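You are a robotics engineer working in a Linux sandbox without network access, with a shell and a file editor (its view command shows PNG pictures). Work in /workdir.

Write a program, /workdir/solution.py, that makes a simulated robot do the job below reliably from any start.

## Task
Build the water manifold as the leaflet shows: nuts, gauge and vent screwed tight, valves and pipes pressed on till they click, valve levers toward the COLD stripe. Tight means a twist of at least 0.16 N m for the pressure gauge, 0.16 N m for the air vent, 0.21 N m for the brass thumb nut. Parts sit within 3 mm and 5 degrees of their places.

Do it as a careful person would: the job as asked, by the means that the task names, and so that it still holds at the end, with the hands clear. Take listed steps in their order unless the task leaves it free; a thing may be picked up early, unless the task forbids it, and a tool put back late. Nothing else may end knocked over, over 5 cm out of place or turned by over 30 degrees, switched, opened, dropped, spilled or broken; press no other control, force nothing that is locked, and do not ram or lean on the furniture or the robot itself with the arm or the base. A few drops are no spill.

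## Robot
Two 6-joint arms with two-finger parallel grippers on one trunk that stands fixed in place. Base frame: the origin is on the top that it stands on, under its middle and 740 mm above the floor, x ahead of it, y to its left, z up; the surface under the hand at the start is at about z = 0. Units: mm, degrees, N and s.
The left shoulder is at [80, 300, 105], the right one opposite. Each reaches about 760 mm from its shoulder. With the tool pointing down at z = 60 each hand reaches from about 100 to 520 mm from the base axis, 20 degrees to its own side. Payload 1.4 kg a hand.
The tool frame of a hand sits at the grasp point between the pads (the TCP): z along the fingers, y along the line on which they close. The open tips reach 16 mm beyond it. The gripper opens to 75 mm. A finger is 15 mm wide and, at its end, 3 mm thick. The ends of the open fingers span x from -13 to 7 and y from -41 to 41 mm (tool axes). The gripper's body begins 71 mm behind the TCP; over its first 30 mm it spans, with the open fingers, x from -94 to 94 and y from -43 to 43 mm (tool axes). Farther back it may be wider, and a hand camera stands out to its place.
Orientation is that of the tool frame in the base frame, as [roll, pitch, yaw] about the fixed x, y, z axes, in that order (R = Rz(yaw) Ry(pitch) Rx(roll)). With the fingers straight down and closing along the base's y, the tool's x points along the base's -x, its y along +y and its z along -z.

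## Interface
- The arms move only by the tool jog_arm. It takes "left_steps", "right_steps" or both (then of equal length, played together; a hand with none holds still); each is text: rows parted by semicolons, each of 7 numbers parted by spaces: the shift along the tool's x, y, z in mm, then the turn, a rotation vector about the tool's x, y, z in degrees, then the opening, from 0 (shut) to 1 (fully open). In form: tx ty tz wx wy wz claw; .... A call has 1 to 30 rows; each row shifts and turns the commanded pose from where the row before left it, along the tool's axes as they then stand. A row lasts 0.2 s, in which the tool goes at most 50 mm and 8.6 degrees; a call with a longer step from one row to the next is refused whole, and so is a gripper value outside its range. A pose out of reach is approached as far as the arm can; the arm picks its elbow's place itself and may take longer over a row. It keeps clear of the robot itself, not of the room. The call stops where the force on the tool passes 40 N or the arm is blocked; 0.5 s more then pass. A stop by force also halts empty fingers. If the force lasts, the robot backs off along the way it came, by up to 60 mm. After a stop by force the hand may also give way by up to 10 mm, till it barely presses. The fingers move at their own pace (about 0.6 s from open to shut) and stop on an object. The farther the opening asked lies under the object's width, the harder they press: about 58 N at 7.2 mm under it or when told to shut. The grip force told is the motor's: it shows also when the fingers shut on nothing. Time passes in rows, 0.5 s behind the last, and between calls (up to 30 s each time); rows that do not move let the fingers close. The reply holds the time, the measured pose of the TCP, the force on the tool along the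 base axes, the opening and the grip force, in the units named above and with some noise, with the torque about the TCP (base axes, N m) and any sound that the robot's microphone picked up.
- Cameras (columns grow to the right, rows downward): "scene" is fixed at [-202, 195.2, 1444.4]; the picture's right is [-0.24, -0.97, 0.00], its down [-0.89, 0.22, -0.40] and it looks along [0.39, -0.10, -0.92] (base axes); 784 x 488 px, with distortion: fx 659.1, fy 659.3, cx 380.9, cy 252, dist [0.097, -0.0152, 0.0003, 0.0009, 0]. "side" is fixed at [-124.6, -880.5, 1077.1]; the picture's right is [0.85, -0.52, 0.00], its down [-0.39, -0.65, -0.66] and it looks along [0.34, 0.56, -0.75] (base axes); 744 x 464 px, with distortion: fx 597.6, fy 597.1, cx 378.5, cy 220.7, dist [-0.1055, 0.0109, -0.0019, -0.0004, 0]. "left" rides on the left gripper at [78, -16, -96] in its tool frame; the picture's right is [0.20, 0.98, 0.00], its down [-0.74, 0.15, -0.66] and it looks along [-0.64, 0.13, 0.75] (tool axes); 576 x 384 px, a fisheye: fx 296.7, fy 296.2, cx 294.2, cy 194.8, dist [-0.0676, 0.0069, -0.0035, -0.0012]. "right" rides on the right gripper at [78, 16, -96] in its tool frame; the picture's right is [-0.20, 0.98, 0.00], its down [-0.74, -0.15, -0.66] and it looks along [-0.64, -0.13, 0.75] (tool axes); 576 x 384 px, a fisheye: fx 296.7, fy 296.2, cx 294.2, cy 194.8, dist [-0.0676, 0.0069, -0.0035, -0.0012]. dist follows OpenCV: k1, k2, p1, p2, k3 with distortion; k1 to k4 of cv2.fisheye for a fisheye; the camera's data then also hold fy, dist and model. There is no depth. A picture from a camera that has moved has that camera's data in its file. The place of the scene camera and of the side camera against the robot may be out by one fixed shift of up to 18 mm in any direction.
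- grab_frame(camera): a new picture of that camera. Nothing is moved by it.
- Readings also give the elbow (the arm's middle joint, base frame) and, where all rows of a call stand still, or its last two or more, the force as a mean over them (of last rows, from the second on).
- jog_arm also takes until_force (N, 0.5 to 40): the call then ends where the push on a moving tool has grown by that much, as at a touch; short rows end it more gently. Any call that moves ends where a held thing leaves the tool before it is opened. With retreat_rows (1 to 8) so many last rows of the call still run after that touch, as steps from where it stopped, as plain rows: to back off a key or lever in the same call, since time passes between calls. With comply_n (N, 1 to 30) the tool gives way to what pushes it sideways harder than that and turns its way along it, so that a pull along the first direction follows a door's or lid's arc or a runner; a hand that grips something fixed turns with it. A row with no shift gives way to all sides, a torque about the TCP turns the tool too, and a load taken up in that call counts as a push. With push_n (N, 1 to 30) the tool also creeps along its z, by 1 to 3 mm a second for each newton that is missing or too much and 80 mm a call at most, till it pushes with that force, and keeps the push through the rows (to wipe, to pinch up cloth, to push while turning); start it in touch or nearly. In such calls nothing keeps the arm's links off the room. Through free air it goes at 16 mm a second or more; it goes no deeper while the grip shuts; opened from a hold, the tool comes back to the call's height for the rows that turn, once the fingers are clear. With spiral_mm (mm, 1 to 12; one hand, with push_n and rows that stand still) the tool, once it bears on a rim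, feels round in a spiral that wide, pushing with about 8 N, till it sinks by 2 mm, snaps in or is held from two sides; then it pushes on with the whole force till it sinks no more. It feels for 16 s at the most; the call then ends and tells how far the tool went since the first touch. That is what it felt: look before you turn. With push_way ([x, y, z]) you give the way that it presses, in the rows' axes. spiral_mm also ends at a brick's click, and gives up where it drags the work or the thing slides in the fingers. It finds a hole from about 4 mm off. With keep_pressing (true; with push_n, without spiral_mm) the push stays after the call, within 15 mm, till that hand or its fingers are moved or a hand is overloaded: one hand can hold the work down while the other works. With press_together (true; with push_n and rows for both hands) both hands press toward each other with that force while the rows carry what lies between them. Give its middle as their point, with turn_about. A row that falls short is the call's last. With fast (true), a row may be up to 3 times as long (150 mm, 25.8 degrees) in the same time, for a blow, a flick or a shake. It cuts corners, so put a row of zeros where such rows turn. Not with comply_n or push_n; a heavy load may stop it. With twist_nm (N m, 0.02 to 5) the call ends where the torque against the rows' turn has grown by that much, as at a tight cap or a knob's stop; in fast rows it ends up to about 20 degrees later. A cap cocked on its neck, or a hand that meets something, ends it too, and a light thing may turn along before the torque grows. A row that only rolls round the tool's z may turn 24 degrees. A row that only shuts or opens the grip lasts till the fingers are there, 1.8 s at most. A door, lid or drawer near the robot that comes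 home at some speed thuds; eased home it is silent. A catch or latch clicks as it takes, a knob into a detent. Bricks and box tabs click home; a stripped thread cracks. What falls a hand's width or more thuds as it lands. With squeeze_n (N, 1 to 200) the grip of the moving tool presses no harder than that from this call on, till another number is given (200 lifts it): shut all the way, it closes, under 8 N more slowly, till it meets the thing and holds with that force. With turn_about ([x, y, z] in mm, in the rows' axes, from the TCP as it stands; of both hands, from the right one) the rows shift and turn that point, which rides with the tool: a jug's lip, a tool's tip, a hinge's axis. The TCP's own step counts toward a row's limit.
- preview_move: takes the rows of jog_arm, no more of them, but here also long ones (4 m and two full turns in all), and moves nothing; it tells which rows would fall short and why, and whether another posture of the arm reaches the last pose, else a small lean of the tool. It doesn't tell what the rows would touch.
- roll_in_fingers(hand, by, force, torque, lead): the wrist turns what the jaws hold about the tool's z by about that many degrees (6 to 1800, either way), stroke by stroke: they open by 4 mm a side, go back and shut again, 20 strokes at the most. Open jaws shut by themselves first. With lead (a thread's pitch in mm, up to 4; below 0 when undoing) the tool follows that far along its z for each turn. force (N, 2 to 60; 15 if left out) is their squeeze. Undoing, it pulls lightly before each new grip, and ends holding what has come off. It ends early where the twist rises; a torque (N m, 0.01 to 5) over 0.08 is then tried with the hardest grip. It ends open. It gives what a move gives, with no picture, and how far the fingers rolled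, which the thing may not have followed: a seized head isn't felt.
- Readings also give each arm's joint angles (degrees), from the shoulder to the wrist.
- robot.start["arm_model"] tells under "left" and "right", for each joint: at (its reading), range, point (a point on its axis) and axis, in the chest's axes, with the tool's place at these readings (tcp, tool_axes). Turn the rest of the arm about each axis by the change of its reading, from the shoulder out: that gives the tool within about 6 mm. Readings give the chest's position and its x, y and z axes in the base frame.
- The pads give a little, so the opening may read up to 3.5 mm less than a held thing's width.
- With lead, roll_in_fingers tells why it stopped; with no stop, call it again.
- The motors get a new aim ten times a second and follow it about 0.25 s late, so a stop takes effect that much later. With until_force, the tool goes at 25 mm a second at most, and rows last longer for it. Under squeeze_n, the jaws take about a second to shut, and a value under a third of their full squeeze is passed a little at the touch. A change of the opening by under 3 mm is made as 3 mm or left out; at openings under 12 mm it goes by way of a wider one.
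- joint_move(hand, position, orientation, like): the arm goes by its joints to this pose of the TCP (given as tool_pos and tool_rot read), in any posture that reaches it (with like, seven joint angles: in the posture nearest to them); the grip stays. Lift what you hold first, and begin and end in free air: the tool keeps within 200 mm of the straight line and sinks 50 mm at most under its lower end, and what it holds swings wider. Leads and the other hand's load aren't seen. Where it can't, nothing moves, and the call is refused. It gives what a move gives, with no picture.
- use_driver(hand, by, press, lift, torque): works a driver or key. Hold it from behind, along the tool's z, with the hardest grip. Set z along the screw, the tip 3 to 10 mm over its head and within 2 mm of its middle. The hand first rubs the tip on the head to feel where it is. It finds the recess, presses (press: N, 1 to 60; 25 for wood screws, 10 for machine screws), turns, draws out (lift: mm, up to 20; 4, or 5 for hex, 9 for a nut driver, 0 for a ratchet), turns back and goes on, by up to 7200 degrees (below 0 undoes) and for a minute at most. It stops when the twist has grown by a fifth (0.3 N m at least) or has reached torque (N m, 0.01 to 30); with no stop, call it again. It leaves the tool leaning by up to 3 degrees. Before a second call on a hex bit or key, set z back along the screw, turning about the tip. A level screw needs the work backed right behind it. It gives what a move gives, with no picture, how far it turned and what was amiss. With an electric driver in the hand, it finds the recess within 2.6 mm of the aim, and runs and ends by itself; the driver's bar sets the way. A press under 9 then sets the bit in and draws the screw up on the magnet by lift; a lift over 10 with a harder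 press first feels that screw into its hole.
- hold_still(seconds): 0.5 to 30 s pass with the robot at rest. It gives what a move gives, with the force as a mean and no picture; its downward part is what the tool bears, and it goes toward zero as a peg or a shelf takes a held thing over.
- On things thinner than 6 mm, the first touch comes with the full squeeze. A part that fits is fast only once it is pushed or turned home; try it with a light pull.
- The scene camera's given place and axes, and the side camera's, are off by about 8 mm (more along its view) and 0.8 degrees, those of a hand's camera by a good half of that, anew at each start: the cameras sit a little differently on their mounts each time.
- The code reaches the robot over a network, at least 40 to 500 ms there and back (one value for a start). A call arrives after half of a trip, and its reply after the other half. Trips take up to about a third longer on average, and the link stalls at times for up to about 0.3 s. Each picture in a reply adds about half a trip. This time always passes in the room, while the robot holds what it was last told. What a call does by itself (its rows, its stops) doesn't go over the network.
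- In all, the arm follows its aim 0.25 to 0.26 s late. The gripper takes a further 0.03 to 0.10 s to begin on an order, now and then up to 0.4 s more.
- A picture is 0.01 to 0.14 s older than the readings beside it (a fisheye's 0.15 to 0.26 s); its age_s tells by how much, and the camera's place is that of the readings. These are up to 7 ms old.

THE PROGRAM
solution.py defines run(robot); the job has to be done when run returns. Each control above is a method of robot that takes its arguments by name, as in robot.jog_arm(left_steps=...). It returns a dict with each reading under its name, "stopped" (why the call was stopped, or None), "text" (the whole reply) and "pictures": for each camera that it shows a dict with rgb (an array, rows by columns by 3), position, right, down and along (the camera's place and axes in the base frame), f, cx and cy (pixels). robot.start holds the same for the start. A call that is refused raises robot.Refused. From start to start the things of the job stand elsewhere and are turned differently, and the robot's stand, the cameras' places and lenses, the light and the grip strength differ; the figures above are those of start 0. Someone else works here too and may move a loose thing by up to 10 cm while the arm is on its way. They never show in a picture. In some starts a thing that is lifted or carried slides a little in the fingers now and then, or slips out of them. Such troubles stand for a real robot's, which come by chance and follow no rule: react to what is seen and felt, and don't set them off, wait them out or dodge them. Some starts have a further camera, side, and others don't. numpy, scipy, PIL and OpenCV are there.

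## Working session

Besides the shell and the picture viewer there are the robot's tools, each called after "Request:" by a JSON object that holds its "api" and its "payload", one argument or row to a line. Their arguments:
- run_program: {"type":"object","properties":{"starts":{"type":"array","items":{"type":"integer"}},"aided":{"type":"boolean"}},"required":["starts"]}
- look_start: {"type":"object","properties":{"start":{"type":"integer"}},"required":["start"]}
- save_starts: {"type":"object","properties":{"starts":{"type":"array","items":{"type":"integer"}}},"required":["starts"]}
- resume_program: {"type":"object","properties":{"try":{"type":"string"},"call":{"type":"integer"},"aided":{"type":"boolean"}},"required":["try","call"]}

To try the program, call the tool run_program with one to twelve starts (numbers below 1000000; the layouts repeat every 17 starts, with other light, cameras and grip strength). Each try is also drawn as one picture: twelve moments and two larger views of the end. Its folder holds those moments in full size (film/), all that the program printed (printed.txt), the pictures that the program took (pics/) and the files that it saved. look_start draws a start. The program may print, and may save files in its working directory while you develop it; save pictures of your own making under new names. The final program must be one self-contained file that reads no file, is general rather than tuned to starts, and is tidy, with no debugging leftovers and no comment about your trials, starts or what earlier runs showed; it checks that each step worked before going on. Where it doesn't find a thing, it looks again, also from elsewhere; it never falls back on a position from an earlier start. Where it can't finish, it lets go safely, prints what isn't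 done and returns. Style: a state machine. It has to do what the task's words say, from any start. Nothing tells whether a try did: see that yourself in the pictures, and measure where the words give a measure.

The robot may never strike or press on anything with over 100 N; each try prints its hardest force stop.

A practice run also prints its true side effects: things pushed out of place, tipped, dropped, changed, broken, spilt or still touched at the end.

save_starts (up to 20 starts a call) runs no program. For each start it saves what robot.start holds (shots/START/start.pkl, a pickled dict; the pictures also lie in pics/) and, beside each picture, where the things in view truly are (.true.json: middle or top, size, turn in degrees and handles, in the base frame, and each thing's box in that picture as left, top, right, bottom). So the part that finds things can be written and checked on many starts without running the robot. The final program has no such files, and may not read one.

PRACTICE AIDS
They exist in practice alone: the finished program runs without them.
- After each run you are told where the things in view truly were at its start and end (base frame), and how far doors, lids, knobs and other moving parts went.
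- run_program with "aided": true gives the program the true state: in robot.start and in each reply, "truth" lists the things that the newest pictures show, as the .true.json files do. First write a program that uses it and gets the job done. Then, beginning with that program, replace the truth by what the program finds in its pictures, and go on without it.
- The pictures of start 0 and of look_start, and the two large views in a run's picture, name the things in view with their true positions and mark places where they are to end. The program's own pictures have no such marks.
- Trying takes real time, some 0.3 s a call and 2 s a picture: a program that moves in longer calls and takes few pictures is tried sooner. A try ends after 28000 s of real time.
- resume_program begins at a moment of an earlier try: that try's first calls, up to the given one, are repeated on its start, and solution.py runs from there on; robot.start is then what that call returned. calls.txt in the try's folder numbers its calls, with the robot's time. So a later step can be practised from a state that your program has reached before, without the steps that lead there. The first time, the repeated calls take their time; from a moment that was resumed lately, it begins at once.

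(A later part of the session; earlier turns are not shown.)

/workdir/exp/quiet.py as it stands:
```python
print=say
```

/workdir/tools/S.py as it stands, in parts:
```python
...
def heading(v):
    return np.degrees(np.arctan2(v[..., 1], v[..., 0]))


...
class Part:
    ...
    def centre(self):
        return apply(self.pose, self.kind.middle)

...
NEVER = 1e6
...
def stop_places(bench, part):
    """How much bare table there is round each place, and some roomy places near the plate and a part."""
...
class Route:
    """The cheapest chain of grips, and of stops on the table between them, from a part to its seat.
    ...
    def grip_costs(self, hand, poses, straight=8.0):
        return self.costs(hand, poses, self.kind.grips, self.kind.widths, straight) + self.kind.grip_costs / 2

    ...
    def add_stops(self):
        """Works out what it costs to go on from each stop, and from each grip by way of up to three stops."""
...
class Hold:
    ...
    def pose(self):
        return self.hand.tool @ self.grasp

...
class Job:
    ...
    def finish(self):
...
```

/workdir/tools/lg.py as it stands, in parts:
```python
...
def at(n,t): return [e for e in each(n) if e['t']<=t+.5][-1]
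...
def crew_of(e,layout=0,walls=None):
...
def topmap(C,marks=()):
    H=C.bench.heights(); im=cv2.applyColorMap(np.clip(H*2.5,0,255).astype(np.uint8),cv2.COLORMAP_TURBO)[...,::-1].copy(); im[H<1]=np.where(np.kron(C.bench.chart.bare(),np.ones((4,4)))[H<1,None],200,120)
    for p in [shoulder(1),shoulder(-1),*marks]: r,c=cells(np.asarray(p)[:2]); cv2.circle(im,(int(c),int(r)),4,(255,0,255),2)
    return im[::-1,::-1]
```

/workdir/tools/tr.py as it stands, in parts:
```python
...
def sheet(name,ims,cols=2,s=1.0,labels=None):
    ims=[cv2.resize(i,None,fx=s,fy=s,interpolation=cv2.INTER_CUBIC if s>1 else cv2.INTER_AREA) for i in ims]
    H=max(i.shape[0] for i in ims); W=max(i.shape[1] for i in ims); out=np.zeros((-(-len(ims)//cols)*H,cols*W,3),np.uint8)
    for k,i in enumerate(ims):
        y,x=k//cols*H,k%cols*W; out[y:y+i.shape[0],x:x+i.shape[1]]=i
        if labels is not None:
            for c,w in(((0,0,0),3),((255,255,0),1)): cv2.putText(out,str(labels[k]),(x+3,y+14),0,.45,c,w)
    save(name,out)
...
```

Request:
{"api": "run_program", "payload": {
  "starts": [97,98,99,100,101,104,156,126,120,128,106,102],
  "aided": true
}}

```text
start 97: the program ran to its end; ended at 2043 s after 921 calls; force stops 0; side effects: none; picture: runs/018_start97/film.png
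truly, at the start (base frame, mm): manifold backplate middle [327.0, 31.0, 34.0], turned -88.0 degrees; red banded manifold bar middle [381.0, 252.0, 27.0], turned 1.0 degrees; blue banded manifold bar middle [395.0, 307.0, 27.0], turned -2.0 degrees; clamp bar middle [212.0, 417.0, 6.0], turned 22.0 degrees; clamp bar middle [531.0, 446.0, 20.0], turned 105.0 degrees; brass thumb nut middle [430.0, 404.0, 7.0], turned -91.0 degrees; brass thumb nut middle [538.0, 452.0, 7.0], turned -101.0 degrees; pressure gauge middle [491.0, -90.0, 18.0], turned -105.0 degrees; air vent middle [520.0, -199.0, 15.0], turned 68.0 degrees; red shutoff valve middle [178.0, -11.0, 11.0], turned 59.0 degrees; red shutoff valve middle [320.0, -335.0, 11.0], turned -65.0 degrees; red shutoff valve middle [605.0, -278.0, 11.0], turned 47.0 degrees; blue shutoff valve middle [449.0, -556.0, 11.0], turned 73.0 degrees; blue shutoff valve middle [203.0, -387.0, 11.0], turned 176.0 degrees; blue shutoff valve middle [157.0, -315.0, 11.0], turned 57.0 degrees; red pipe tail middle [439.0, -245.0, 48.0], turned -90.0 degrees
truly, at the end (base frame, mm): manifold backplate middle [328.0, 32.0, 34.0], turned -88.0 degrees; red banded manifold bar middle [365.0, 25.0, 41.0], turned -88.0 degrees; blue banded manifold bar middle [290.0, 22.0, 41.0], turned -88.0 degrees; clamp bar middle [322.0, 160.0, 48.0], turned -88.0 degrees; clamp bar middle [332.0, -96.0, 48.0], turned 92.0 degrees; brass thumb nut middle [323.0, 160.0, 61.0], turned -128.0 degrees; brass thumb nut middle [332.0, -96.0, 61.0], turned -121.0 degrees; pressure gauge middle [293.0, -53.0, 66.0], turned 143.0 degrees; air vent middle [368.0, -50.0, 76.0], turned 9.0 degrees; red shutoff valve middle [358.0, 61.0, 76.0], turned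 -88.0 degrees; red shutoff valve middle [355.0, 117.0, 76.0], turned -88.0 degrees; red shutoff valve middle [360.0, 5.0, 76.0], turned -89.0 degrees; blue shutoff valve middle [285.0, 2.0, 76.0], turned -88.0 degrees; blue shutoff valve middle [283.0, 58.0, 76.0], turned -87.0 degrees; blue shutoff valve middle [281.0, 114.0, 76.0], turned -89.0 degrees; red pipe tail middle [364.0, 62.0, 123.0], turned -58.0 degrees

start 98: the program ran to its end; ended at 1734 s after 885 calls; force stops 0; side effects: none; picture: runs/018_start98/film.png
truly, at the start (base frame, mm): manifold backplate middle [235.0, 14.0, 34.0], turned -52.0 degrees; red banded manifold bar middle [427.0, 252.0, 27.0], turned -3.0 degrees; blue banded manifold bar middle [427.0, 318.0, 27.0], turned -2.0 degrees; clamp bar middle [440.0, 472.0, 6.0], turned -108.0 degrees; clamp bar middle [311.0, 501.0, 15.0], turned -40.0 degrees; brass thumb nut middle [579.0, 417.0, 7.0], turned -70.0 degrees; brass thumb nut middle [461.0, 184.0, 7.0], turned 148.0 degrees; pressure gauge middle [193.0, -268.0, 18.0], turned -92.0 degrees; air vent middle [569.0, -257.0, 15.0], turned 75.0 degrees; red shutoff valve middle [259.0, -336.0, 11.0], turned -82.0 degrees; red shutoff valve middle [592.0, -510.0, 11.0], turned -65.0 degrees; red shutoff valve middle [458.0, -98.0, 11.0], turned 177.0 degrees; blue shutoff valve middle [490.0, 36.0, 11.0], turned 115.0 degrees; blue shutoff valve middle [213.0, -455.0, 11.0], turned -53.0 degrees; blue shutoff valve middle [278.0, -219.0, 11.0], turned -65.0 degrees; red pipe tail middle [399.0, -227.0, 48.0], turned -80.0 degrees
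truly, at the end (base frame, mm): manifold backplate middle [235.0, 14.0, 34.0], turned -52.0 degrees; red banded manifold bar middle [270.0, 29.0, 41.0], turned -52.0 degrees; blue banded manifold bar middle [211.0, -17.0, 41.0], turned -52.0 degrees; clamp bar middle [155.0, 114.0, 48.0], turned 127.0 degrees; clamp bar middle [314.0, -87.0, 48.0], turned -52.0 degrees; brass thumb nut middle [156.0, 115.0, 61.0], turned 61.0 degrees; brass thumb nut middle [314.0, -87.0, 61.0], turned 165.0 degrees; pressure gauge middle [257.0, -76.0, 66.0], turned 21.0 degrees; air vent middle [316.0, -30.0, 76.0], turned 147.0 degrees; red shutoff valve middle [277.0, 10.0, 76.0], turned -52.0 degrees; red shutoff valve middle [208.0, 98.0, 76.0], turned -52.0 degrees; red shutoff valve middle [242.0, 54.0, 76.0], turned -54.0 degrees; blue shutoff valve middle [149.0, 52.0, 76.0], turned -52.0 degrees; blue shutoff valve middle [218.0, -36.0, 76.0], turned -52.0 degrees; blue shutoff valve middle [183.0, 8.0, 76.0], turned -52.0 degrees; red pipe tail middle [282.0, 14.0, 123.0], turned -36.0 degrees

start 99: the program ran to its end; ended at 2038 s after 841 calls; force stops 0; side effects: none; picture: runs/018_start99/film.png
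truly, at the start (base frame, mm): manifold backplate middle [298.0, -16.0, 34.0], turned 2.0 degrees; red banded manifold bar middle [327.0, 134.0, 27.0], turned 172.0 degrees; blue banded manifold bar middle [385.0, 212.0, 27.0], turned 0.0 degrees; clamp bar middle [272.0, 404.0, 6.0], turned 48.0 degrees; clamp bar middle [478.0, 384.0, 18.0], turned 109.0 degrees; brass thumb nut middle [678.0, 146.0, 7.0], turned 107.0 degrees; brass thumb nut middle [453.0, 377.0, 7.0], turned -4.0 degrees; pressure gauge middle [510.0, -458.0, 18.0], turned 108.0 degrees; air vent middle [470.0, -600.0, 15.0], turned -118.0 degrees; red shutoff valve middle [210.0, -314.0, 11.0], turned 25.0 degrees; red shutoff valve middle [229.0, -625.0, 11.0], turned -155.0 degrees; red shutoff valve middle [626.0, -496.0, 11.0], turned -150.0 degrees; blue shutoff valve middle [74.0, -486.0, 11.0], turned 99.0 degrees; blue shutoff valve middle [200.0, -203.0, 11.0], turned -37.0 degrees; blue shutoff valve middle [135.0, -361.0, 11.0], turned 175.0 degrees; red pipe tail middle [373.0, -242.0, 48.0], turned -81.0 degrees
truly, at the end (base frame, mm): manifold backplate middle [298.0, -16.0, 34.0], turned 2.0 degrees; red banded manifold bar middle [306.0, 22.0, 41.0], turned 2.0 degrees; blue banded manifold bar middle [309.0, -53.0, 41.0], turned 2.0 degrees; clamp bar middle [426.0, -12.0, 48.0], turned 2.0 degrees; clamp bar middle [169.0, -21.0, 48.0], turned 2.0 degrees; brass thumb nut middle [170.0, -21.0, 61.0], turned 17.0 degrees; brass thumb nut middle [426.0, -11.0, 61.0], turned -22.0 degrees; pressure gauge middle [384.0, -51.0, 66.0], turned -113.0 degrees; air vent middle [381.0, 25.0, 76.0], turned 54.0 degrees; red shutoff valve middle [326.0, 17.0, 76.0], turned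 3.0 degrees; red shutoff valve middle [269.0, 15.0, 76.0], turned 2.0 degrees; red shutoff valve middle [213.0, 13.0, 76.0], turned 1.0 degrees; blue shutoff valve middle [272.0, -61.0, 76.0], turned 3.0 degrees; blue shutoff valve middle [328.0, -59.0, 76.0], turned 1.0 degrees; blue shutoff valve middle [216.0, -63.0, 76.0], turned 2.0 degrees; red pipe tail middle [325.0, 23.0, 123.0], turned -42.0 degrees

start 100: the program ran to its end; ended at 1655 s after 825 calls; force stops 0; side effects: none; picture: runs/018_start100/film.png
truly, at the start (base frame, mm): manifold backplate middle [325.0, 50.0, 34.0], turned -90.0 degrees; red banded manifold bar middle [344.0, 280.0, 27.0], turned 0.0 degrees; blue banded manifold bar middle [337.0, 334.0, 27.0], turned 2.0 degrees; clamp bar middle [569.0, 451.0, 6.0], turned -124.0 degrees; clamp bar middle [271.0, 561.0, 6.0], turned 108.0 degrees; brass thumb nut middle [459.0, 210.0, 7.0], turned -53.0 degrees; brass thumb nut middle [455.0, 132.0, 7.0], turned 22.0 degrees; pressure gauge middle [294.0, -351.0, 18.0], turned -26.0 degrees; air vent middle [512.0, -345.0, 19.0], turned 22.0 degrees; red shutoff valve middle [498.0, -57.0, 11.0], turned 6.0 degrees; red shutoff valve middle [117.0, -122.0, 11.0], turned -115.0 degrees; red shutoff valve middle [580.0, -225.0, 11.0], turned 156.0 degrees; blue shutoff valve middle [184.0, -22.0, 11.0], turned 91.0 degrees; blue shutoff valve middle [214.0, -282.0, 11.0], turned 175.0 degrees; blue shutoff valve middle [237.0, -167.0, 11.0], turned -178.0 degrees; red pipe tail middle [444.0, -179.0, 48.0], turned -88.0 degrees
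truly, at the end (base frame, mm): manifold backplate middle [325.0, 50.0, 34.0], turned -90.0 degrees; red banded manifold bar middle [362.0, 42.0, 41.0], turned -90.0 degrees; blue banded manifold bar middle [287.0, 41.0, 41.0], turned -90.0 degrees; clamp bar middle [324.0, -78.0, 48.0], turned -90.0 degrees; clamp bar middle [324.0, 178.0, 48.0], turned 90.0 degrees; brass thumb nut middle [325.0, 178.0, 61.0], turned -73.0 degrees; brass thumb nut middle [325.0, -78.0, 61.0], turned 32.0 degrees; pressure gauge middle [287.0, -34.0, 66.0], turned -155.0 degrees; air vent middle [362.0, -33.0, 76.0], turned -21.0 degrees; red shutoff valve middle [356.0, 79.0, 76.0], turned -91.0 degrees; red shutoff valve middle [357.0, 135.0, 76.0], turned -90.0 degrees; red shutoff valve middle [356.0, 23.0, 76.0], turned -90.0 degrees; blue shutoff valve middle [281.0, 23.0, 76.0], turned -92.0 degrees; blue shutoff valve middle [281.0, 135.0, 76.0], turned -91.0 degrees; blue shutoff valve middle [281.0, 79.0, 76.0], turned -91.0 degrees; red pipe tail middle [362.0, 23.0, 123.0], turned -60.0 degrees

start 101: the program ran to its end; ended at 255 s after 119 calls; force stops 0; side effects: none; picture: runs/018_start101/film.png
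truly, at the start (base frame, mm): manifold backplate middle [298.0, 33.0, 34.0], turned -92.0 degrees; red banded manifold bar middle [399.0, 235.0, 27.0], turned 0.0 degrees; blue banded manifold bar middle [303.0, 313.0, 27.0], turned -178.0 degrees; clamp bar middle [466.0, 470.0, 6.0], turned 18.0 degrees; clamp bar middle [308.0, 508.0, 6.0], turned -132.0 degrees; brass thumb nut middle [581.0, 419.0, 7.0], turned 15.0 degrees; brass thumb nut middle [318.0, 558.0, 7.0], turned -62.0 degrees; pressure gauge middle [564.0, -458.0, 26.0], turned -91.0 degrees; air vent middle [388.0, -228.0, 15.0], turned -46.0 degrees; red shutoff valve middle [267.0, -410.0, 11.0], turned -178.0 degrees; red shutoff valve middle [448.0, -31.0, 11.0], turned -162.0 degrees; red shutoff valve middle [167.0, -400.0, 11.0], turned 73.0 degrees; blue shutoff valve middle [305.0, -252.0, 11.0], turned -165.0 degrees; blue shutoff valve middle [504.0, -166.0, 11.0], turned 65.0 degrees; blue shutoff valve middle [119.0, 13.0, 11.0], turned 144.0 degrees; red pipe tail middle [481.0, -269.0, 48.0], turned -76.0 degrees
truly, at the end (base frame, mm): manifold backplate middle [298.0, 33.0, 34.0], turned -92.0 degrees; red banded manifold bar middle [335.0, 23.0, 41.0], turned -92.0 degrees; blue banded manifold bar middle [303.0, 313.0, 27.0], turned -178.0 degrees; clamp bar middle [466.0, 470.0, 6.0], turned 18.0 degrees; clamp bar middle [308.0, 508.0, 6.0], turned -132.0 degrees; brass thumb nut middle [581.0, 419.0, 7.0], turned 15.0 degrees; brass thumb nut middle [318.0, 558.0, 7.0], turned -62.0 degrees; pressure gauge middle [564.0, -458.0, 26.0], turned -91.0 degrees; air vent middle [388.0, -228.0, 15.0], turned -46.0 degrees; red shutoff valve middle [267.0, -410.0, 11.0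], turned -178.0 degrees; red shutoff valve middle [448.0, -31.0, 11.0], turned -162.0 degrees; red shutoff valve middle [167.0, -400.0, 11.0], turned 73.0 degrees; blue shutoff valve middle [305.0, -252.0, 11.0], turned -165.0 degrees; blue shutoff valve middle [504.0, -166.0, 11.0], turned 65.0 degrees; blue shutoff valve middle [119.0, 13.0, 11.0], turned 144.0 degrees; red pipe tail middle [481.0, -269.0, 48.0], turned -76.0 degrees

start 104: the program ran to its end; ended at 2007 s after 945 calls; force stops 0; side effects: none; picture: runs/018_start104/film.png
truly, at the start (base frame, mm): manifold backplate middle [325.0, 50.0, 34.0], turned -90.0 degrees; red banded manifold bar middle [423.0, 296.0, 27.0], turned 0.0 degrees; blue banded manifold bar middle [445.0, 362.0, 27.0], turned -3.0 degrees; clamp bar middle [289.0, 609.0, 18.0], turned 88.0 degrees; clamp bar middle [173.0, 212.0, 6.0], turned -37.0 degrees; brass thumb nut middle [265.0, 616.0, 7.0], turned -153.0 degrees; brass thumb nut middle [466.0, 453.0, 7.0], turned -94.0 degrees; pressure gauge middle [260.0, -171.0, 18.0], turned -128.0 degrees; air vent middle [511.0, -207.0, 17.0], turned -11.0 degrees; red shutoff valve middle [131.0, 41.0, 11.0], turned -1.0 degrees; red shutoff valve middle [453.0, 73.0, 11.0], turned -141.0 degrees; red shutoff valve middle [306.0, -302.0, 11.0], turned 119.0 degrees; blue shutoff valve middle [505.0, -90.0, 11.0], turned -131.0 degrees; blue shutoff valve middle [331.0, -448.0, 11.0], turned 23.0 degrees; blue shutoff valve middle [152.0, -291.0, 11.0], turned 126.0 degrees; red pipe tail middle [439.0, -195.0, 48.0], turned -90.0 degrees
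truly, at the end (base frame, mm): manifold backplate middle [326.0, 50.0, 34.0], turned -90.0 degrees; red banded manifold bar middle [363.0, 42.0, 41.0], turned -90.0 degrees; blue banded manifold bar middle [289.0, 41.0, 41.0], turned -90.0 degrees; clamp bar middle [326.0, -78.0, 48.0], turned 89.0 degrees; clamp bar middle [325.0, 179.0, 48.0], turned 89.0 degrees; brass thumb nut middle [325.0, -78.0, 61.0], turned 170.0 degrees; brass thumb nut middle [326.0, 178.0, 61.0], turned -136.0 degrees; pressure gauge middle [288.0, -34.0, 66.0], turned 64.0 degrees; air vent middle [362.0, -33.0, 76.0], turned 101.0 degrees; red shutoff valve middle [357.0, 79.0, 76.0], turned -90.0 degrees; red shutoff valve middle [356.0, 23.0, 76.0], turned -92.0 degrees; red shutoff valve middle [357.0, 135.0, 76.0], turned -91.0 degrees; blue shutoff valve middle [282.0, 22.0, 76.0], turned -90.0 degrees; blue shutoff valve middle [283.0, 79.0, 76.0], turned -92.0 degrees; blue shutoff valve middle [283.0, 134.0, 76.0], turned -90.0 degrees; red pipe tail middle [363.0, 23.0, 123.0], turned -60.0 degrees

start 156: the program ran to its end; ended at 2086 s after 1045 calls; force stops 0; side effects: none; picture: runs/018_start156/film.png
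truly, at the start (base frame, mm): manifold backplate middle [320.0, -328.0, 34.0], turned 179.0 degrees; red banded manifold bar middle [196.0, -129.0, 27.0], turned 167.0 degrees; blue banded manifold bar middle [311.0, -22.0, 27.0], turned 6.0 degrees; clamp bar middle [402.0, 208.0, 16.0], turned -102.0 degrees; clamp bar middle [519.0, 133.0, 6.0], turned 157.0 degrees; brass thumb nut middle [218.0, 91.0, 7.0], turned -115.0 degrees; brass thumb nut middle [367.0, 225.0, 7.0], turned 18.0 degrees; pressure gauge middle [462.0, -632.0, 26.0], turned -174.0 degrees; air vent middle [371.0, -466.0, 15.0], turned -74.0 degrees; red shutoff valve middle [415.0, -813.0, 11.0], turned 123.0 degrees; red shutoff valve middle [215.0, -478.0, 11.0], turned -24.0 degrees; red shutoff valve middle [560.0, -777.0, 11.0], turned -41.0 degrees; blue shutoff valve middle [188.0, -772.0, 11.0], turned -172.0 degrees; blue shutoff valve middle [173.0, -648.0, 11.0], turned -114.0 degrees; blue shutoff valve middle [601.0, -537.0, 11.0], turned 84.0 degrees; red pipe tail middle [418.0, -543.0, 48.0], turned -91.0 degrees
truly, at the end (base frame, mm): manifold backplate middle [320.0, -327.0, 34.0], turned 179.0 degrees; red banded manifold bar middle [311.0, -364.0, 41.0], turned 179.0 degrees; blue banded manifold bar middle [313.0, -289.0, 41.0], turned 178.0 degrees; clamp bar middle [448.0, -331.0, 48.0], turned -1.0 degrees; clamp bar middle [192.0, -323.0, 48.0], turned -2.0 degrees; brass thumb nut middle [448.0, -330.0, 61.0], turned 14.0 degrees; brass thumb nut middle [192.0, -324.0, 61.0], turned -124.0 degrees; pressure gauge middle [238.0, -287.0, 66.0], turned -59.0 degrees; air vent middle [236.0, -362.0, 76.0], turned -22.0 degrees; red shutoff valve middle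 [348.0, -358.0, 76.0], turned 179.0 degrees; red shutoff valve middle [404.0, -360.0, 76.0], turned -180.0 degrees; red shutoff valve middle [293.0, -357.0, 76.0], turned 179.0 degrees; blue shutoff valve middle [350.0, -284.0, 76.0], turned 179.0 degrees; blue shutoff valve middle [406.0, -285.0, 76.0], turned 179.0 degrees; blue shutoff valve middle [294.0, -282.0, 76.0], turned 178.0 degrees; red pipe tail middle [404.0, -366.0, 123.0], turned -76.0 degrees

start 126: the program ran to its end; ended at 1809 s after 895 calls; force stops 0; side effects: none; picture: runs/018_start126/film.png
truly, at the start (base frame, mm): manifold backplate middle [335.0, -190.0, 34.0], turned -177.0 degrees; red banded manifold bar middle [261.0, 136.0, 27.0], turned 176.0 degrees; blue banded manifold bar middle [358.0, 209.0, 27.0], turned 1.0 degrees; clamp bar middle [399.0, 390.0, 6.0], turned 89.0 degrees; clamp bar middle [214.0, 274.0, 15.0], turned 67.0 degrees; brass thumb nut middle [429.0, 310.0, 7.0], turned 66.0 degrees; brass thumb nut middle [227.0, 50.0, 7.0], turned 173.0 degrees; pressure gauge middle [532.0, -364.0, 18.0], turned 24.0 degrees; air vent middle [473.0, -629.0, 15.0], turned -41.0 degrees; red shutoff valve middle [396.0, -676.0, 11.0], turned -172.0 degrees; red shutoff valve middle [656.0, -555.0, 11.0], turned 127.0 degrees; red shutoff valve middle [281.0, -579.0, 11.0], turned -176.0 degrees; blue shutoff valve middle [203.0, -34.0, 11.0], turned -142.0 degrees; blue shutoff valve middle [206.0, -432.0, 11.0], turned -19.0 degrees; blue shutoff valve middle [609.0, -365.0, 11.0], turned 48.0 degrees; red pipe tail middle [419.0, -355.0, 48.0], turned -87.0 degrees
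truly, at the end (base frame, mm): manifold backplate middle [334.0, -190.0, 34.0], turned -177.0 degrees; red banded manifold bar middle [327.0, -228.0, 41.0], turned -177.0 degrees; blue banded manifold bar middle [324.0, -153.0, 41.0], turned -177.0 degrees; clamp bar middle [206.0, -198.0, 48.0], turned 3.0 degrees; clamp bar middle [462.0, -182.0, 48.0], turned 3.0 degrees; brass thumb nut middle [206.0, -197.0, 61.0], turned 8.0 degrees; brass thumb nut middle [462.0, -182.0, 61.0], turned -29.0 degrees; pressure gauge middle [249.0, -157.0, 66.0], turned -88.0 degrees; air vent middle [252.0, -232.0, 76.0], turned 114.0 degrees; red shutoff valve middle [364.0, -220.0, 76.0], turned -176.0 degrees; red shutoff valve middle [308.0, -223.0, 76.0], turned -177.0 degrees; red shutoff valve middle [420.0, -217.0, 76.0], turned -176.0 degrees; blue shutoff valve middle [361.0, -145.0, 76.0], turned -176.0 degrees; blue shutoff valve middle [417.0, -141.0, 76.0], turned -176.0 degrees; blue shutoff valve middle [305.0, -148.0, 76.0], turned -177.0 degrees; red pipe tail middle [420.0, -223.0, 123.0], turned -56.0 degrees

start 120: the program ran to its end; ended at 1859 s after 936 calls; force stops 0; side effects: none; picture: runs/018_start120/film.png
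truly, at the start (base frame, mm): manifold backplate middle [301.0, 95.0, 34.0], turned -89.0 degrees; red banded manifold bar middle [435.0, 344.0, 27.0], turned -1.0 degrees; blue banded manifold bar middle [462.0, 414.0, 27.0], turned 0.0 degrees; clamp bar middle [422.0, 560.0, 17.0], turned 136.0 degrees; clamp bar middle [481.0, 234.0, 6.0], turned 163.0 degrees; brass thumb nut middle [301.0, 599.0, 7.0], turned -146.0 degrees; brass thumb nut middle [653.0, 512.0, 7.0], turned 95.0 degrees; pressure gauge middle [191.0, -301.0, 18.0], turned 116.0 degrees; air vent middle [485.0, -205.0, 23.0], turned 152.0 degrees; red shutoff valve middle [205.0, -146.0, 11.0], turned -115.0 degrees; red shutoff valve middle [138.0, 111.0, 11.0], turned 69.0 degrees; red shutoff valve middle [578.0, -236.0, 11.0], turned -101.0 degrees; blue shutoff valve middle [471.0, 63.0, 11.0], turned -53.0 degrees; blue shutoff valve middle [478.0, -73.0, 11.0], turned -90.0 degrees; blue shutoff valve middle [504.0, -4.0, 11.0], turned 95.0 degrees; red pipe tail middle [439.0, -145.0, 48.0], turned -90.0 degrees
truly, at the end (base frame, mm): manifold backplate middle [301.0, 95.0, 34.0], turned -89.0 degrees; red banded manifold bar middle [339.0, 86.0, 41.0], turned -89.0 degrees; blue banded manifold bar middle [263.0, 86.0, 41.0], turned -89.0 degrees; clamp bar middle [302.0, -33.0, 48.0], turned 90.0 degrees; clamp bar middle [298.0, 223.0, 48.0], turned -90.0 degrees; brass thumb nut middle [299.0, 223.0, 61.0], turned 141.0 degrees; brass thumb nut middle [303.0, -33.0, 61.0], turned 51.0 degrees; pressure gauge middle [264.0, 11.0, 66.0], turned -113.0 degrees; air vent middle [340.0, 11.0, 76.0], turned 96.0 degrees; red shutoff valve middle [331.0, 179.0, 76.0], turned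 -89.0 degrees; red shutoff valve middle [332.0, 123.0, 76.0], turned -89.0 degrees; red shutoff valve middle [333.0, 67.0, 76.0], turned -88.0 degrees; blue shutoff valve middle [256.0, 123.0, 76.0], turned -89.0 degrees; blue shutoff valve middle [255.0, 179.0, 76.0], turned -90.0 degrees; blue shutoff valve middle [257.0, 67.0, 76.0], turned -89.0 degrees; red pipe tail middle [339.0, 67.0, 123.0], turned -59.0 degrees

start 128: the program ran to its end; ended at 1845 s after 976 calls; force stops 0; side effects: none; picture: runs/018_start128/film.png
truly, at the start (base frame, mm): manifold backplate middle [272.0, 107.0, 34.0], turned 88.0 degrees; red banded manifold bar middle [165.0, 604.0, 27.0], turned 178.0 degrees; blue banded manifold bar middle [291.0, 347.0, 27.0], turned 8.0 degrees; clamp bar middle [296.0, 495.0, 22.0], turned -106.0 degrees; clamp bar middle [475.0, 528.0, 11.0], turned 90.0 degrees; brass thumb nut middle [439.0, 561.0, 7.0], turned 39.0 degrees; brass thumb nut middle [393.0, 416.0, 7.0], turned -86.0 degrees; pressure gauge middle [634.0, -102.0, 18.0], turned 161.0 degrees; air vent middle [105.0, -173.0, 15.0], turned -162.0 degrees; red shutoff valve middle [575.0, -217.0, 11.0], turned 64.0 degrees; red shutoff valve middle [166.0, -186.0, 11.0], turned -109.0 degrees; red shutoff valve middle [407.0, 156.0, 11.0], turned -160.0 degrees; blue shutoff valve middle [425.0, 1.0, 11.0], turned 176.0 degrees; blue shutoff valve middle [445.0, -75.0, 11.0], turned -70.0 degrees; blue shutoff valve middle [192.0, -285.0, 11.0], turned -105.0 degrees; red pipe tail middle [439.0, -145.0, 48.0], turned -90.0 degrees
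truly, at the end (base frame, mm): manifold backplate middle [273.0, 106.0, 34.0], turned 88.0 degrees; red banded manifold bar middle [236.0, 117.0, 41.0], turned 88.0 degrees; blue banded manifold bar middle [311.0, 113.0, 41.0], turned 88.0 degrees; clamp bar middle [278.0, 234.0, 48.0], turned -93.0 degrees; clamp bar middle [268.0, -22.0, 48.0], turned -93.0 degrees; brass thumb nut middle [269.0, -22.0, 61.0], turned 140.0 degrees; brass thumb nut middle [278.0, 234.0, 61.0], turned 74.0 degrees; pressure gauge middle [314.0, 188.0, 66.0], turned 82.0 degrees; air vent middle [239.0, 192.0, 76.0], turned -130.0 degrees; red shutoff valve middle [239.0, 24.0, 76.0], turned 88.0 degrees; red shutoff valve middle [243.0, 136.0, 76.0], turned 88.0 degrees; red shutoff valve middle [241.0, 80.0, 76.0], turned 89.0 degrees; blue shutoff valve middle [314.0, 20.0, 76.0], turned 88.0 degrees; blue shutoff valve middle [316.0, 76.0, 76.0], turned 88.0 degrees; blue shutoff valve middle [318.0, 132.0, 76.0], turned 88.0 degrees; red pipe tail middle [233.0, 24.0, 123.0], turned -47.0 degrees

start 106: the program ran to its end; ended at 1717 s after 871 calls; force stops 0; side effects: none; picture: runs/018_start106/film.png
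truly, at the start (base frame, mm): manifold backplate middle [330.0, 104.0, 34.0], turned -89.0 degrees; red banded manifold bar middle [338.0, 350.0, 27.0], turned -9.0 degrees; blue banded manifold bar middle [580.0, 478.0, 27.0], turned 20.0 degrees; clamp bar middle [159.0, 475.0, 6.0], turned -155.0 degrees; clamp bar middle [293.0, 613.0, 6.0], turned -70.0 degrees; brass thumb nut middle [526.0, 241.0, 7.0], turned 172.0 degrees; brass thumb nut middle [470.0, 249.0, 7.0], turned -98.0 degrees; pressure gauge middle [164.0, -387.0, 18.0], turned -160.0 degrees; air vent middle [393.0, -399.0, 15.0], turned 96.0 degrees; red shutoff valve middle [518.0, 149.0, 11.0], turned -33.0 degrees; red shutoff valve middle [104.0, 37.0, 11.0], turned 101.0 degrees; red shutoff valve middle [512.0, 48.0, 11.0], turned 33.0 degrees; blue shutoff valve middle [225.0, -147.0, 11.0], turned 99.0 degrees; blue shutoff valve middle [143.0, -199.0, 11.0], turned 117.0 degrees; blue shutoff valve middle [170.0, -275.0, 11.0], turned 62.0 degrees; red pipe tail middle [439.0, -145.0, 48.0], turned -90.0 degrees
truly, at the end (base frame, mm): manifold backplate middle [330.0, 104.0, 34.0], turned -89.0 degrees; red banded manifold bar middle [368.0, 94.0, 41.0], turned -89.0 degrees; blue banded manifold bar middle [293.0, 95.0, 41.0], turned -89.0 degrees; clamp bar middle [332.0, -25.0, 48.0], turned 91.0 degrees; clamp bar middle [329.0, 232.0, 48.0], turned -89.0 degrees; brass thumb nut middle [333.0, -24.0, 61.0], turned -9.0 degrees; brass thumb nut middle [328.0, 232.0, 61.0], turned 95.0 degrees; pressure gauge middle [295.0, 20.0, 66.0], turned 105.0 degrees; air vent middle [369.0, 19.0, 76.0], turned -142.0 degrees; red shutoff valve middle [361.0, 131.0, 76.0], turned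 -88.0 degrees; red shutoff valve middle [360.0, 187.0, 76.0], turned -88.0 degrees; red shutoff valve middle [362.0, 75.0, 76.0], turned -88.0 degrees; blue shutoff valve middle [287.0, 76.0, 76.0], turned -91.0 degrees; blue shutoff valve middle [286.0, 131.0, 76.0], turned -88.0 degrees; blue shutoff valve middle [285.0, 187.0, 76.0], turned -88.0 degrees; red pipe tail middle [368.0, 75.0, 123.0], turned -58.0 degrees

start 102: the program ran to its end; ended at 1815 s after 899 calls; force stops 0; side effects: none; picture: runs/018_start102/film.png
truly, at the start (base frame, mm): manifold backplate middle [319.0, 36.0, 34.0], turned -92.0 degrees; red banded manifold bar middle [351.0, 292.0, 27.0], turned 1.0 degrees; blue banded manifold bar middle [465.0, 353.0, 27.0], turned -3.0 degrees; clamp bar middle [350.0, 573.0, 10.0], turned -142.0 degrees; clamp bar middle [462.0, 120.0, 6.0], turned -22.0 degrees; brass thumb nut middle [609.0, 419.0, 7.0], turned -86.0 degrees; brass thumb nut middle [497.0, 91.0, 7.0], turned 31.0 degrees; pressure gauge middle [318.0, -234.0, 18.0], turned -51.0 degrees; air vent middle [337.0, -370.0, 15.0], turned 118.0 degrees; red shutoff valve middle [484.0, 1.0, 11.0], turned 99.0 degrees; red shutoff valve middle [498.0, -78.0, 11.0], turned 36.0 degrees; red shutoff valve middle [543.0, -433.0, 11.0], turned 8.0 degrees; blue shutoff valve middle [246.0, -237.0, 11.0], turned 174.0 degrees; blue shutoff valve middle [137.0, -49.0, 11.0], turned -108.0 degrees; blue shutoff valve middle [254.0, -477.0, 11.0], turned 13.0 degrees; red pipe tail middle [439.0, -195.0, 48.0], turned -90.0 degrees
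truly, at the end (base frame, mm): manifold backplate middle [319.0, 37.0, 34.0], turned -92.0 degrees; red banded manifold bar middle [356.0, 27.0, 41.0], turned -92.0 degrees; blue banded manifold bar middle [281.0, 29.0, 41.0], turned -93.0 degrees; clamp bar middle [323.0, 165.0, 48.0], turned -93.0 degrees; clamp bar middle [313.0, -91.0, 48.0], turned 87.0 degrees; brass thumb nut middle [314.0, -91.0, 61.0], turned -100.0 degrees; brass thumb nut middle [324.0, 164.0, 61.0], turned 12.0 degrees; pressure gauge middle [278.0, -45.0, 66.0], turned 33.0 degrees; air vent middle [353.0, -48.0, 76.0], turned -157.0 degrees; red shutoff valve middle [351.0, 64.0, 76.0], turned -92.0 degrees; red shutoff valve middle [353.0, 120.0, 76.0], turned -94.0 degrees; red shutoff valve middle [349.0, 8.0, 76.0], turned -91.0 degrees; blue shutoff valve middle [279.0, 123.0, 76.0], turned -92.0 degrees; blue shutoff valve middle [274.0, 11.0, 76.0], turned -90.0 degrees; blue shutoff valve middle [277.0, 67.0, 76.0], turned -93.0 degrees; red pipe tail middle [355.0, 8.0, 123.0], turned -62.0 degrees
```

```bash
cd /workdir; for n in 97 98 99 100 101 104 156 126 120 128 106 102; do echo "== $n $(tail -n 2 runs/018_start$n/say.txt | tr '\n' ' ' | cut -c1-120)"; grep -h '##\|DRAG' runs/018_start$n/say.txt | cut -c1-130 | head -20; done; tail -n 60 runs/018_start101/say.txt | cut -c1-170 | head -40
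```

```text
== 97 [2042] The manifold is built. [2042] END cpu 101 MB 205 pics 166 
[328]   ## Setback the fingers did not get hold of the clamp 
== 98 [1734] The manifold is built. [1734] END cpu 80 MB 205 pics 150 
[273]   ## Setback the clamp does not go onto its seat 
== 99 [2038] The manifold is built. [2038] END cpu 95 MB 201 pics 164 
[352]   ## Setback there is no way to grip the clamp 
[363]   ## Setback there is no way to grip the clamp 
[375]   ## Setback the clamp is not made out 
[379]   ## Setback the clamp is not made out 
[391]   ## Setback there is no way to grip the clamp 
[657] DRAG 4:nut 
[1498]   ## Setback the right arm would meet the robot 
[1510]   ## Setback the blue valve is not made out 
== 100 [1655] The manifold is built. [1655] END cpu 87 MB 205 pics 147 
== 101 [254] Not done: the blue pipe of panel 8 is not fitted. [254] END cpu 48 MB 202 pics 37 
[188]   ## Setback there is no way to grip the blue bar 
[193]   ## Setback there is no way to grip the blue bar 
[197]   ## Setback there is no way to grip the blue bar 
[200]   ## Setback there is no way to grip the blue bar 
[205]   ## Setback there is no way to grip the blue bar 
[208]   ## Setback there is no way to grip the blue bar 
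[212]   ## Setback there is no way to grip the blue bar 
[215]   ## Setback there is no way to grip the blue bar 
[219]   ## Setback there is no way to grip the blue bar 
[222]   ## Setback there is no way to grip the blue bar 
[226]   ## Setback there is no way to grip the blue bar 
[230]   ## Setback there is no way to grip the blue bar 
[234]   ## Setback there is no way to grip the blue bar 
[238]   ## Setback there is no way to grip the blue bar 
[242]   ## Setback there is no way to grip the blue bar 
[245]   ## Setback there is no way to grip the blue bar 
[249]   ## Setback there is no way to grip the blue bar 
== 104 [2007] The manifold is built. [2007] END cpu 101 MB 221 pics 181 
[315]   ## Setback the clamp is not made out 
== 156 [2086] The manifold is built. [2086] END cpu 113 MB 205 pics 178 
[681]   ## Setback the left arm did not get there: stopped in row 20 (left hand): the held thing left the tool; the commanded pose
[1464] DRAG 10:red valve 
[1490] DRAG 10:red valve 
[1805]   ## Setback the fingers did not get hold of the blue valve 
== 126 [1809] The manifold is built. [1809] END cpu 96 MB 205 pics 152 
[1042]   ## Setback the right arm has no free way 
[1194]   ## Setback the right arm has no free way 
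[1247] DRAG 10:red valve 
== 120 [1859] The manifold is built. [1859] END cpu 94 MB 204 pics 170 
[277]   ## Setback the clamp does not go onto its seat 
[301]   ## Setback the clamp does not go onto its seat 
[326]   ## Setback the clamp does not go onto its seat 
== 128 [1845] The manifold is built. [1845] END cpu 95 MB 205 pics 170 
[1069]   ## Setback the right arm would meet the robot 
[1198]   ## Setback the fingers did not get hold of the red valve 
[1415]   ## Setback the left hand met something 
== 106 [1717] The manifold is built. [1717] END cpu 80 MB 205 pics 151 
[228]   ## Setback the fingers did not get hold of the clamp 
[243]   ## Setback the fingers did not get hold of the clamp 
== 102 [1815] The manifold is built. [1815] END cpu 103 MB 205 pics 174 
[219] INSPECT 1:blue bar ([302.1, 313.4, 27.3], 0.74)
[222] PICK 1:blue bar ([302.0, 312.9, 27.4], 0.74)
[222]   ## Setback there is no way to grip the blue bar 
[222] Setback in state PICK: there is no way to grip the blue bar
[222] RECOVER 1:blue bar 
[222] INSPECT 1:blue bar ([302.0, 312.9, 27.4], 0.74)
[226] PICK 1:blue bar ([302.6, 314.1, 27.5], 0.74)
[226]   ## Setback there is no way to grip the blue bar 
[226] Setback in state PICK: there is no way to grip the blue bar
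[226] RECOVER 1:blue bar 
[226] INSPECT 1:blue bar ([302.6, 314.1, 27.5], 0.74)
[230] PICK 1:blue bar ([302.3, 313.5, 27.3], 0.74)
[230]   ## Setback there is no way to grip the blue bar 
[230] Setback in state PICK: there is no way to grip the blue bar
[230] RECOVER 1:blue bar 
[230] INSPECT 1:blue bar ([302.3, 313.5, 27.3], 0.74)
[234] PICK 1:blue bar ([302.2, 313.1, 27.4], 0.74)
[234]   ## Setback there is no way to grip the blue bar 
[234] Setback in state PICK: there is no way to grip the blue bar
[234] RECOVER 1:blue bar 
[234] INSPECT 1:blue bar ([302.2, 313.1, 27.4], 0.74)
[238] PICK 1:blue bar ([302.1, 313.2, 27.7], 0.74)
[238]   ## Setback there is no way to grip the blue bar 
[238] Setback in state PICK: there is no way to grip the blue bar
[238] RECOVER 1:blue bar 
[238] INSPECT 1:blue bar ([302.1, 313.2, 27.7], 0.74)
[242] PICK 1:blue bar ([302.2, 313.3, 27.3], 0.74)
[242]   ## Setback there is no way to grip the blue bar 
[242] Setback in state PICK: there is no way to grip the blue bar
[242] RECOVER 1:blue bar 
[242] INSPECT 1:blue bar ([302.2, 313.3, 27.3], 0.74)
[245] PICK 1:blue bar ([302.4, 313.8, 27.4], 0.74)
[245]   ## Setback there is no way to grip the blue bar 
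[245] Setback in state PICK: there is no way to grip the blue bar
[245] RECOVER 1:blue bar 
[245] INSPECT 1:blue bar ([302.4, 313.8, 27.4], 0.74)
[249] PICK 1:blue bar ([302.1, 313.4, 27.8], 0.74)
[249]   ## Setback there is no way to grip the blue bar 
[249] Setback in state PICK: there is no way to grip the blue bar
[249] FINISH 1:blue bar 
```

```bash
cd /workdir/tools && head -60 ../runs/018_start101/say.txt | cut -c1-250 | grep -v SEARCH | head -50; cat > t82.py <<'EOF'
from lg import *
e=at('018_start101',222); C=crew_of(e,101); B=C.bench
print([(p.kind.name,p.centre.round(),round(p.quality,2)) for p in B.loose if not p.hole])
p=[p for p in B.loose if p.kind.name=='blue bar'][0]; print(heading(p.pose[:3,0]))
for bold in (False,True):
    R=Route(B,C.hands,p,B.steps[1],bold)
    for h in C.hands: print(bold,h.name,'here',(R.grip_costs(h,p.pose[None])<NEVER).sum(),'finish',(R.finish[h]<NEVER).sum())
    R.add_stops(); print(len(R.stops),(R.stop_values<NEVER).sum(), [(R.onward[h]<NEVER).sum() for h in C.hands])
im=topmap(C,[*stop_places(B,p)[1]]); sheet('a',[cv2.resize(im,None,fx=1.3,fy=1.3,interpolation=cv2.INTER_NEAREST)])
EOF
python t82.py
```

```text
[0] RISE  
[7] CHART  
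[7] CALIBRATE  
[33]    cpu 8
[33] CALIBRATE  
[46]    anchor False
[67]    plate [298.0, 33.2, -92.0] errors [-0.3, 0.1, -0.2, -0.6, -0.7, -1.1, 0.2, 0.7, 1.6, 0.1, -0.7, -1.4, -0.2, 0.4, -0.2, 1.2, -0.4, 1.4, -0.2, 0.7, 1.6, -0.0, -0.5, -1.3]
[67]    stock blue bar [303, 312, 27] 0.49, red valve [448, -30, 11] 0.63, vent [388, -228, 15] 0.51, clamp [576, -45, 36] 0.26, vent [498, -167, 15] 0.38, red bar [399, 235, 27] 0.43, red valve [267, -414, 11] 0.35, red valve [169, -397, 11] 0.31, b
[67]    cpu 15
[99]    anchor False
[114]    anchor False
[118]    stock blue bar [302, 313, 27] 0.51, red valve [448, -30, 11] 0.63, vent [389, -229, 15] 0.56, red bar [399, 235, 27] 0.56, red valve [268, -412, 11] 0.60, blue valve [306, -251, 11] 0.57, blue valve [120, 13, 11] 0.48, gauge [569, -460, 21] 
[118] INSPECT 0:red bar ([399.2, 235.3, 27.2], 0.56)
[125]    anchor False
[129] PICK 0:red bar ([398.8, 235.0, 27.2], 0.73)
[129]    route left grip 3  tilt 0 finish 1 onward 1
[142]    #17 took q0.73 [398.7, 235.6, 27.8] width 25.9 F [0.4, 0.1, -6.2]
[142] CARRY 0:red bar 
[142]    #18 feel 0.59 [-0.7, -0.1, 0.1] [0.4, -0.3, -0.1]
[142] ENTER 0:red bar 
[149]    #19 feel 0.66 [-0.1, 0.1, 0.0] [-0.2, -0.1, -0.0]
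[149]    #19 seat [('assembly', 0.94, 280)] [1.1, 0.2, -0.4, 0.2, -0.0, -0.0]
[156]    peck [0.6, -2.3, 17.3] tilt 1 F [1.8, -1.8, 2.6]
[158]    laid False [0.0, 0.0, 14.3]
[166]    peck [0.1, -1.6, 14.9] tilt 1 F [1.8, -1.4, 1.0]
[168]    laid False [0.6, 0.2, 14.4]
[177]    peck [-1.2, 0.8, 13.0] tilt 0 F [0.2, -0.7, -1.6]
[178]    laid True [1.8, 2.6, 6.5]
[183] CHECK 0:red bar 
[183]    #20 seat [('assembly', 0.89, 602)] [-0.4, 0.2, 0.6, 0.1, -0.1, 0.1]
[183]    placed? fit 0.70 n330 share 0.38 vis 0.70 [-1.1, -0.1, 0.7, 0.1, 0.0, -0.1] turned 0 fast True
[183]    truth red banded manifold bar [8.7, 37.3, 41.0] 0 0 [14.0, 68.0] plate [298.0, 33.0] -92.0
[183] INSPECT 1:blue bar ([302.0, 313.1, 27.7], 0.6)
[188] PICK 1:blue bar ([302.3, 314.0, 27.3], 0.7)
[188]   ## Setback there is no way to grip the blue bar 
[188] Setback in state PICK: there is no way to grip the blue bar
[188] RECOVER 1:blue bar 
[188] INSPECT 1:blue bar ([302.3, 314.0, 27.3], 0.7)
[193] PICK 1:blue bar ([302.3, 313.0, 27.2], 0.72)
[193]   ## Setback there is no way to grip the blue bar 
[193] Setback in state PICK: there is no way to grip the blue bar
[193] RECOVER 1:blue bar 
[193] INSPECT 1:blue bar ([302.3, 313.0, 27.2], 0.72)
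[197] PICK 1:blue bar ([302.5, 313.4, 27.3], 0.72)
[197]   ## Setback there is no way to grip the blue bar 
[197] Setback in state PICK: there is no way to grip the blue bar
[197] RECOVER 1:blue bar 
[197] INSPECT 1:blue bar ([302.5, 313.4, 27.3], 0.72)
[200] PICK 1:blue bar ([302.3, 313.6, 27.8], 0.72)
[200]   ## Setback there is no way to grip the blue bar 
[('blue bar', array([302., 313.,  27.]), np.float64(0.74)), ('red valve', array([448., -30.,  11.]), np.float64(0.63)), ('vent', array([ 389., -229.,   15.]), np.float64(0.56)), ('red valve', array([ 268., -412.,   11.]), np.float64(0.6)), ('blue valve', array([ 306., -251.,   11.]), np.float64(0.57)), ('blue valve', array([120.,  13.,  11.]), np.float64(0.48)), ('gauge', array([ 569., -460.,   21.]), np.float64(0.63)), ('blue valve', array([ 505., -167.,   11.]), np.float64(0.49)), ('red valve', array([ 168., -402.,   11.]), np.float64(0.48)), ('clamp', array([466., 471.,   6.]), np.float64(0.75)), ('clamp', array([308., 508.,   6.]), np.float64(0.57)), ('nut', array([317., 558.,   7.]), np.float64(0.7)), ('gauge', array([593., 186.,  19.]), np.float64(0.25)), ('gauge', array([ 589., -109.,   18.]), np.float64(0.18)), ('nut', array([567., 413.,  14.]), np.float64(0.39))]
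-178.11748119312836
False left here 31 finish 24
False right here 0 finish 21
2 2 [np.int64(25), np.int64(65)]
True left here 31 finish 25
True right here 0 finish 21
2 2 [np.int64(27), np.int64(67)]
```

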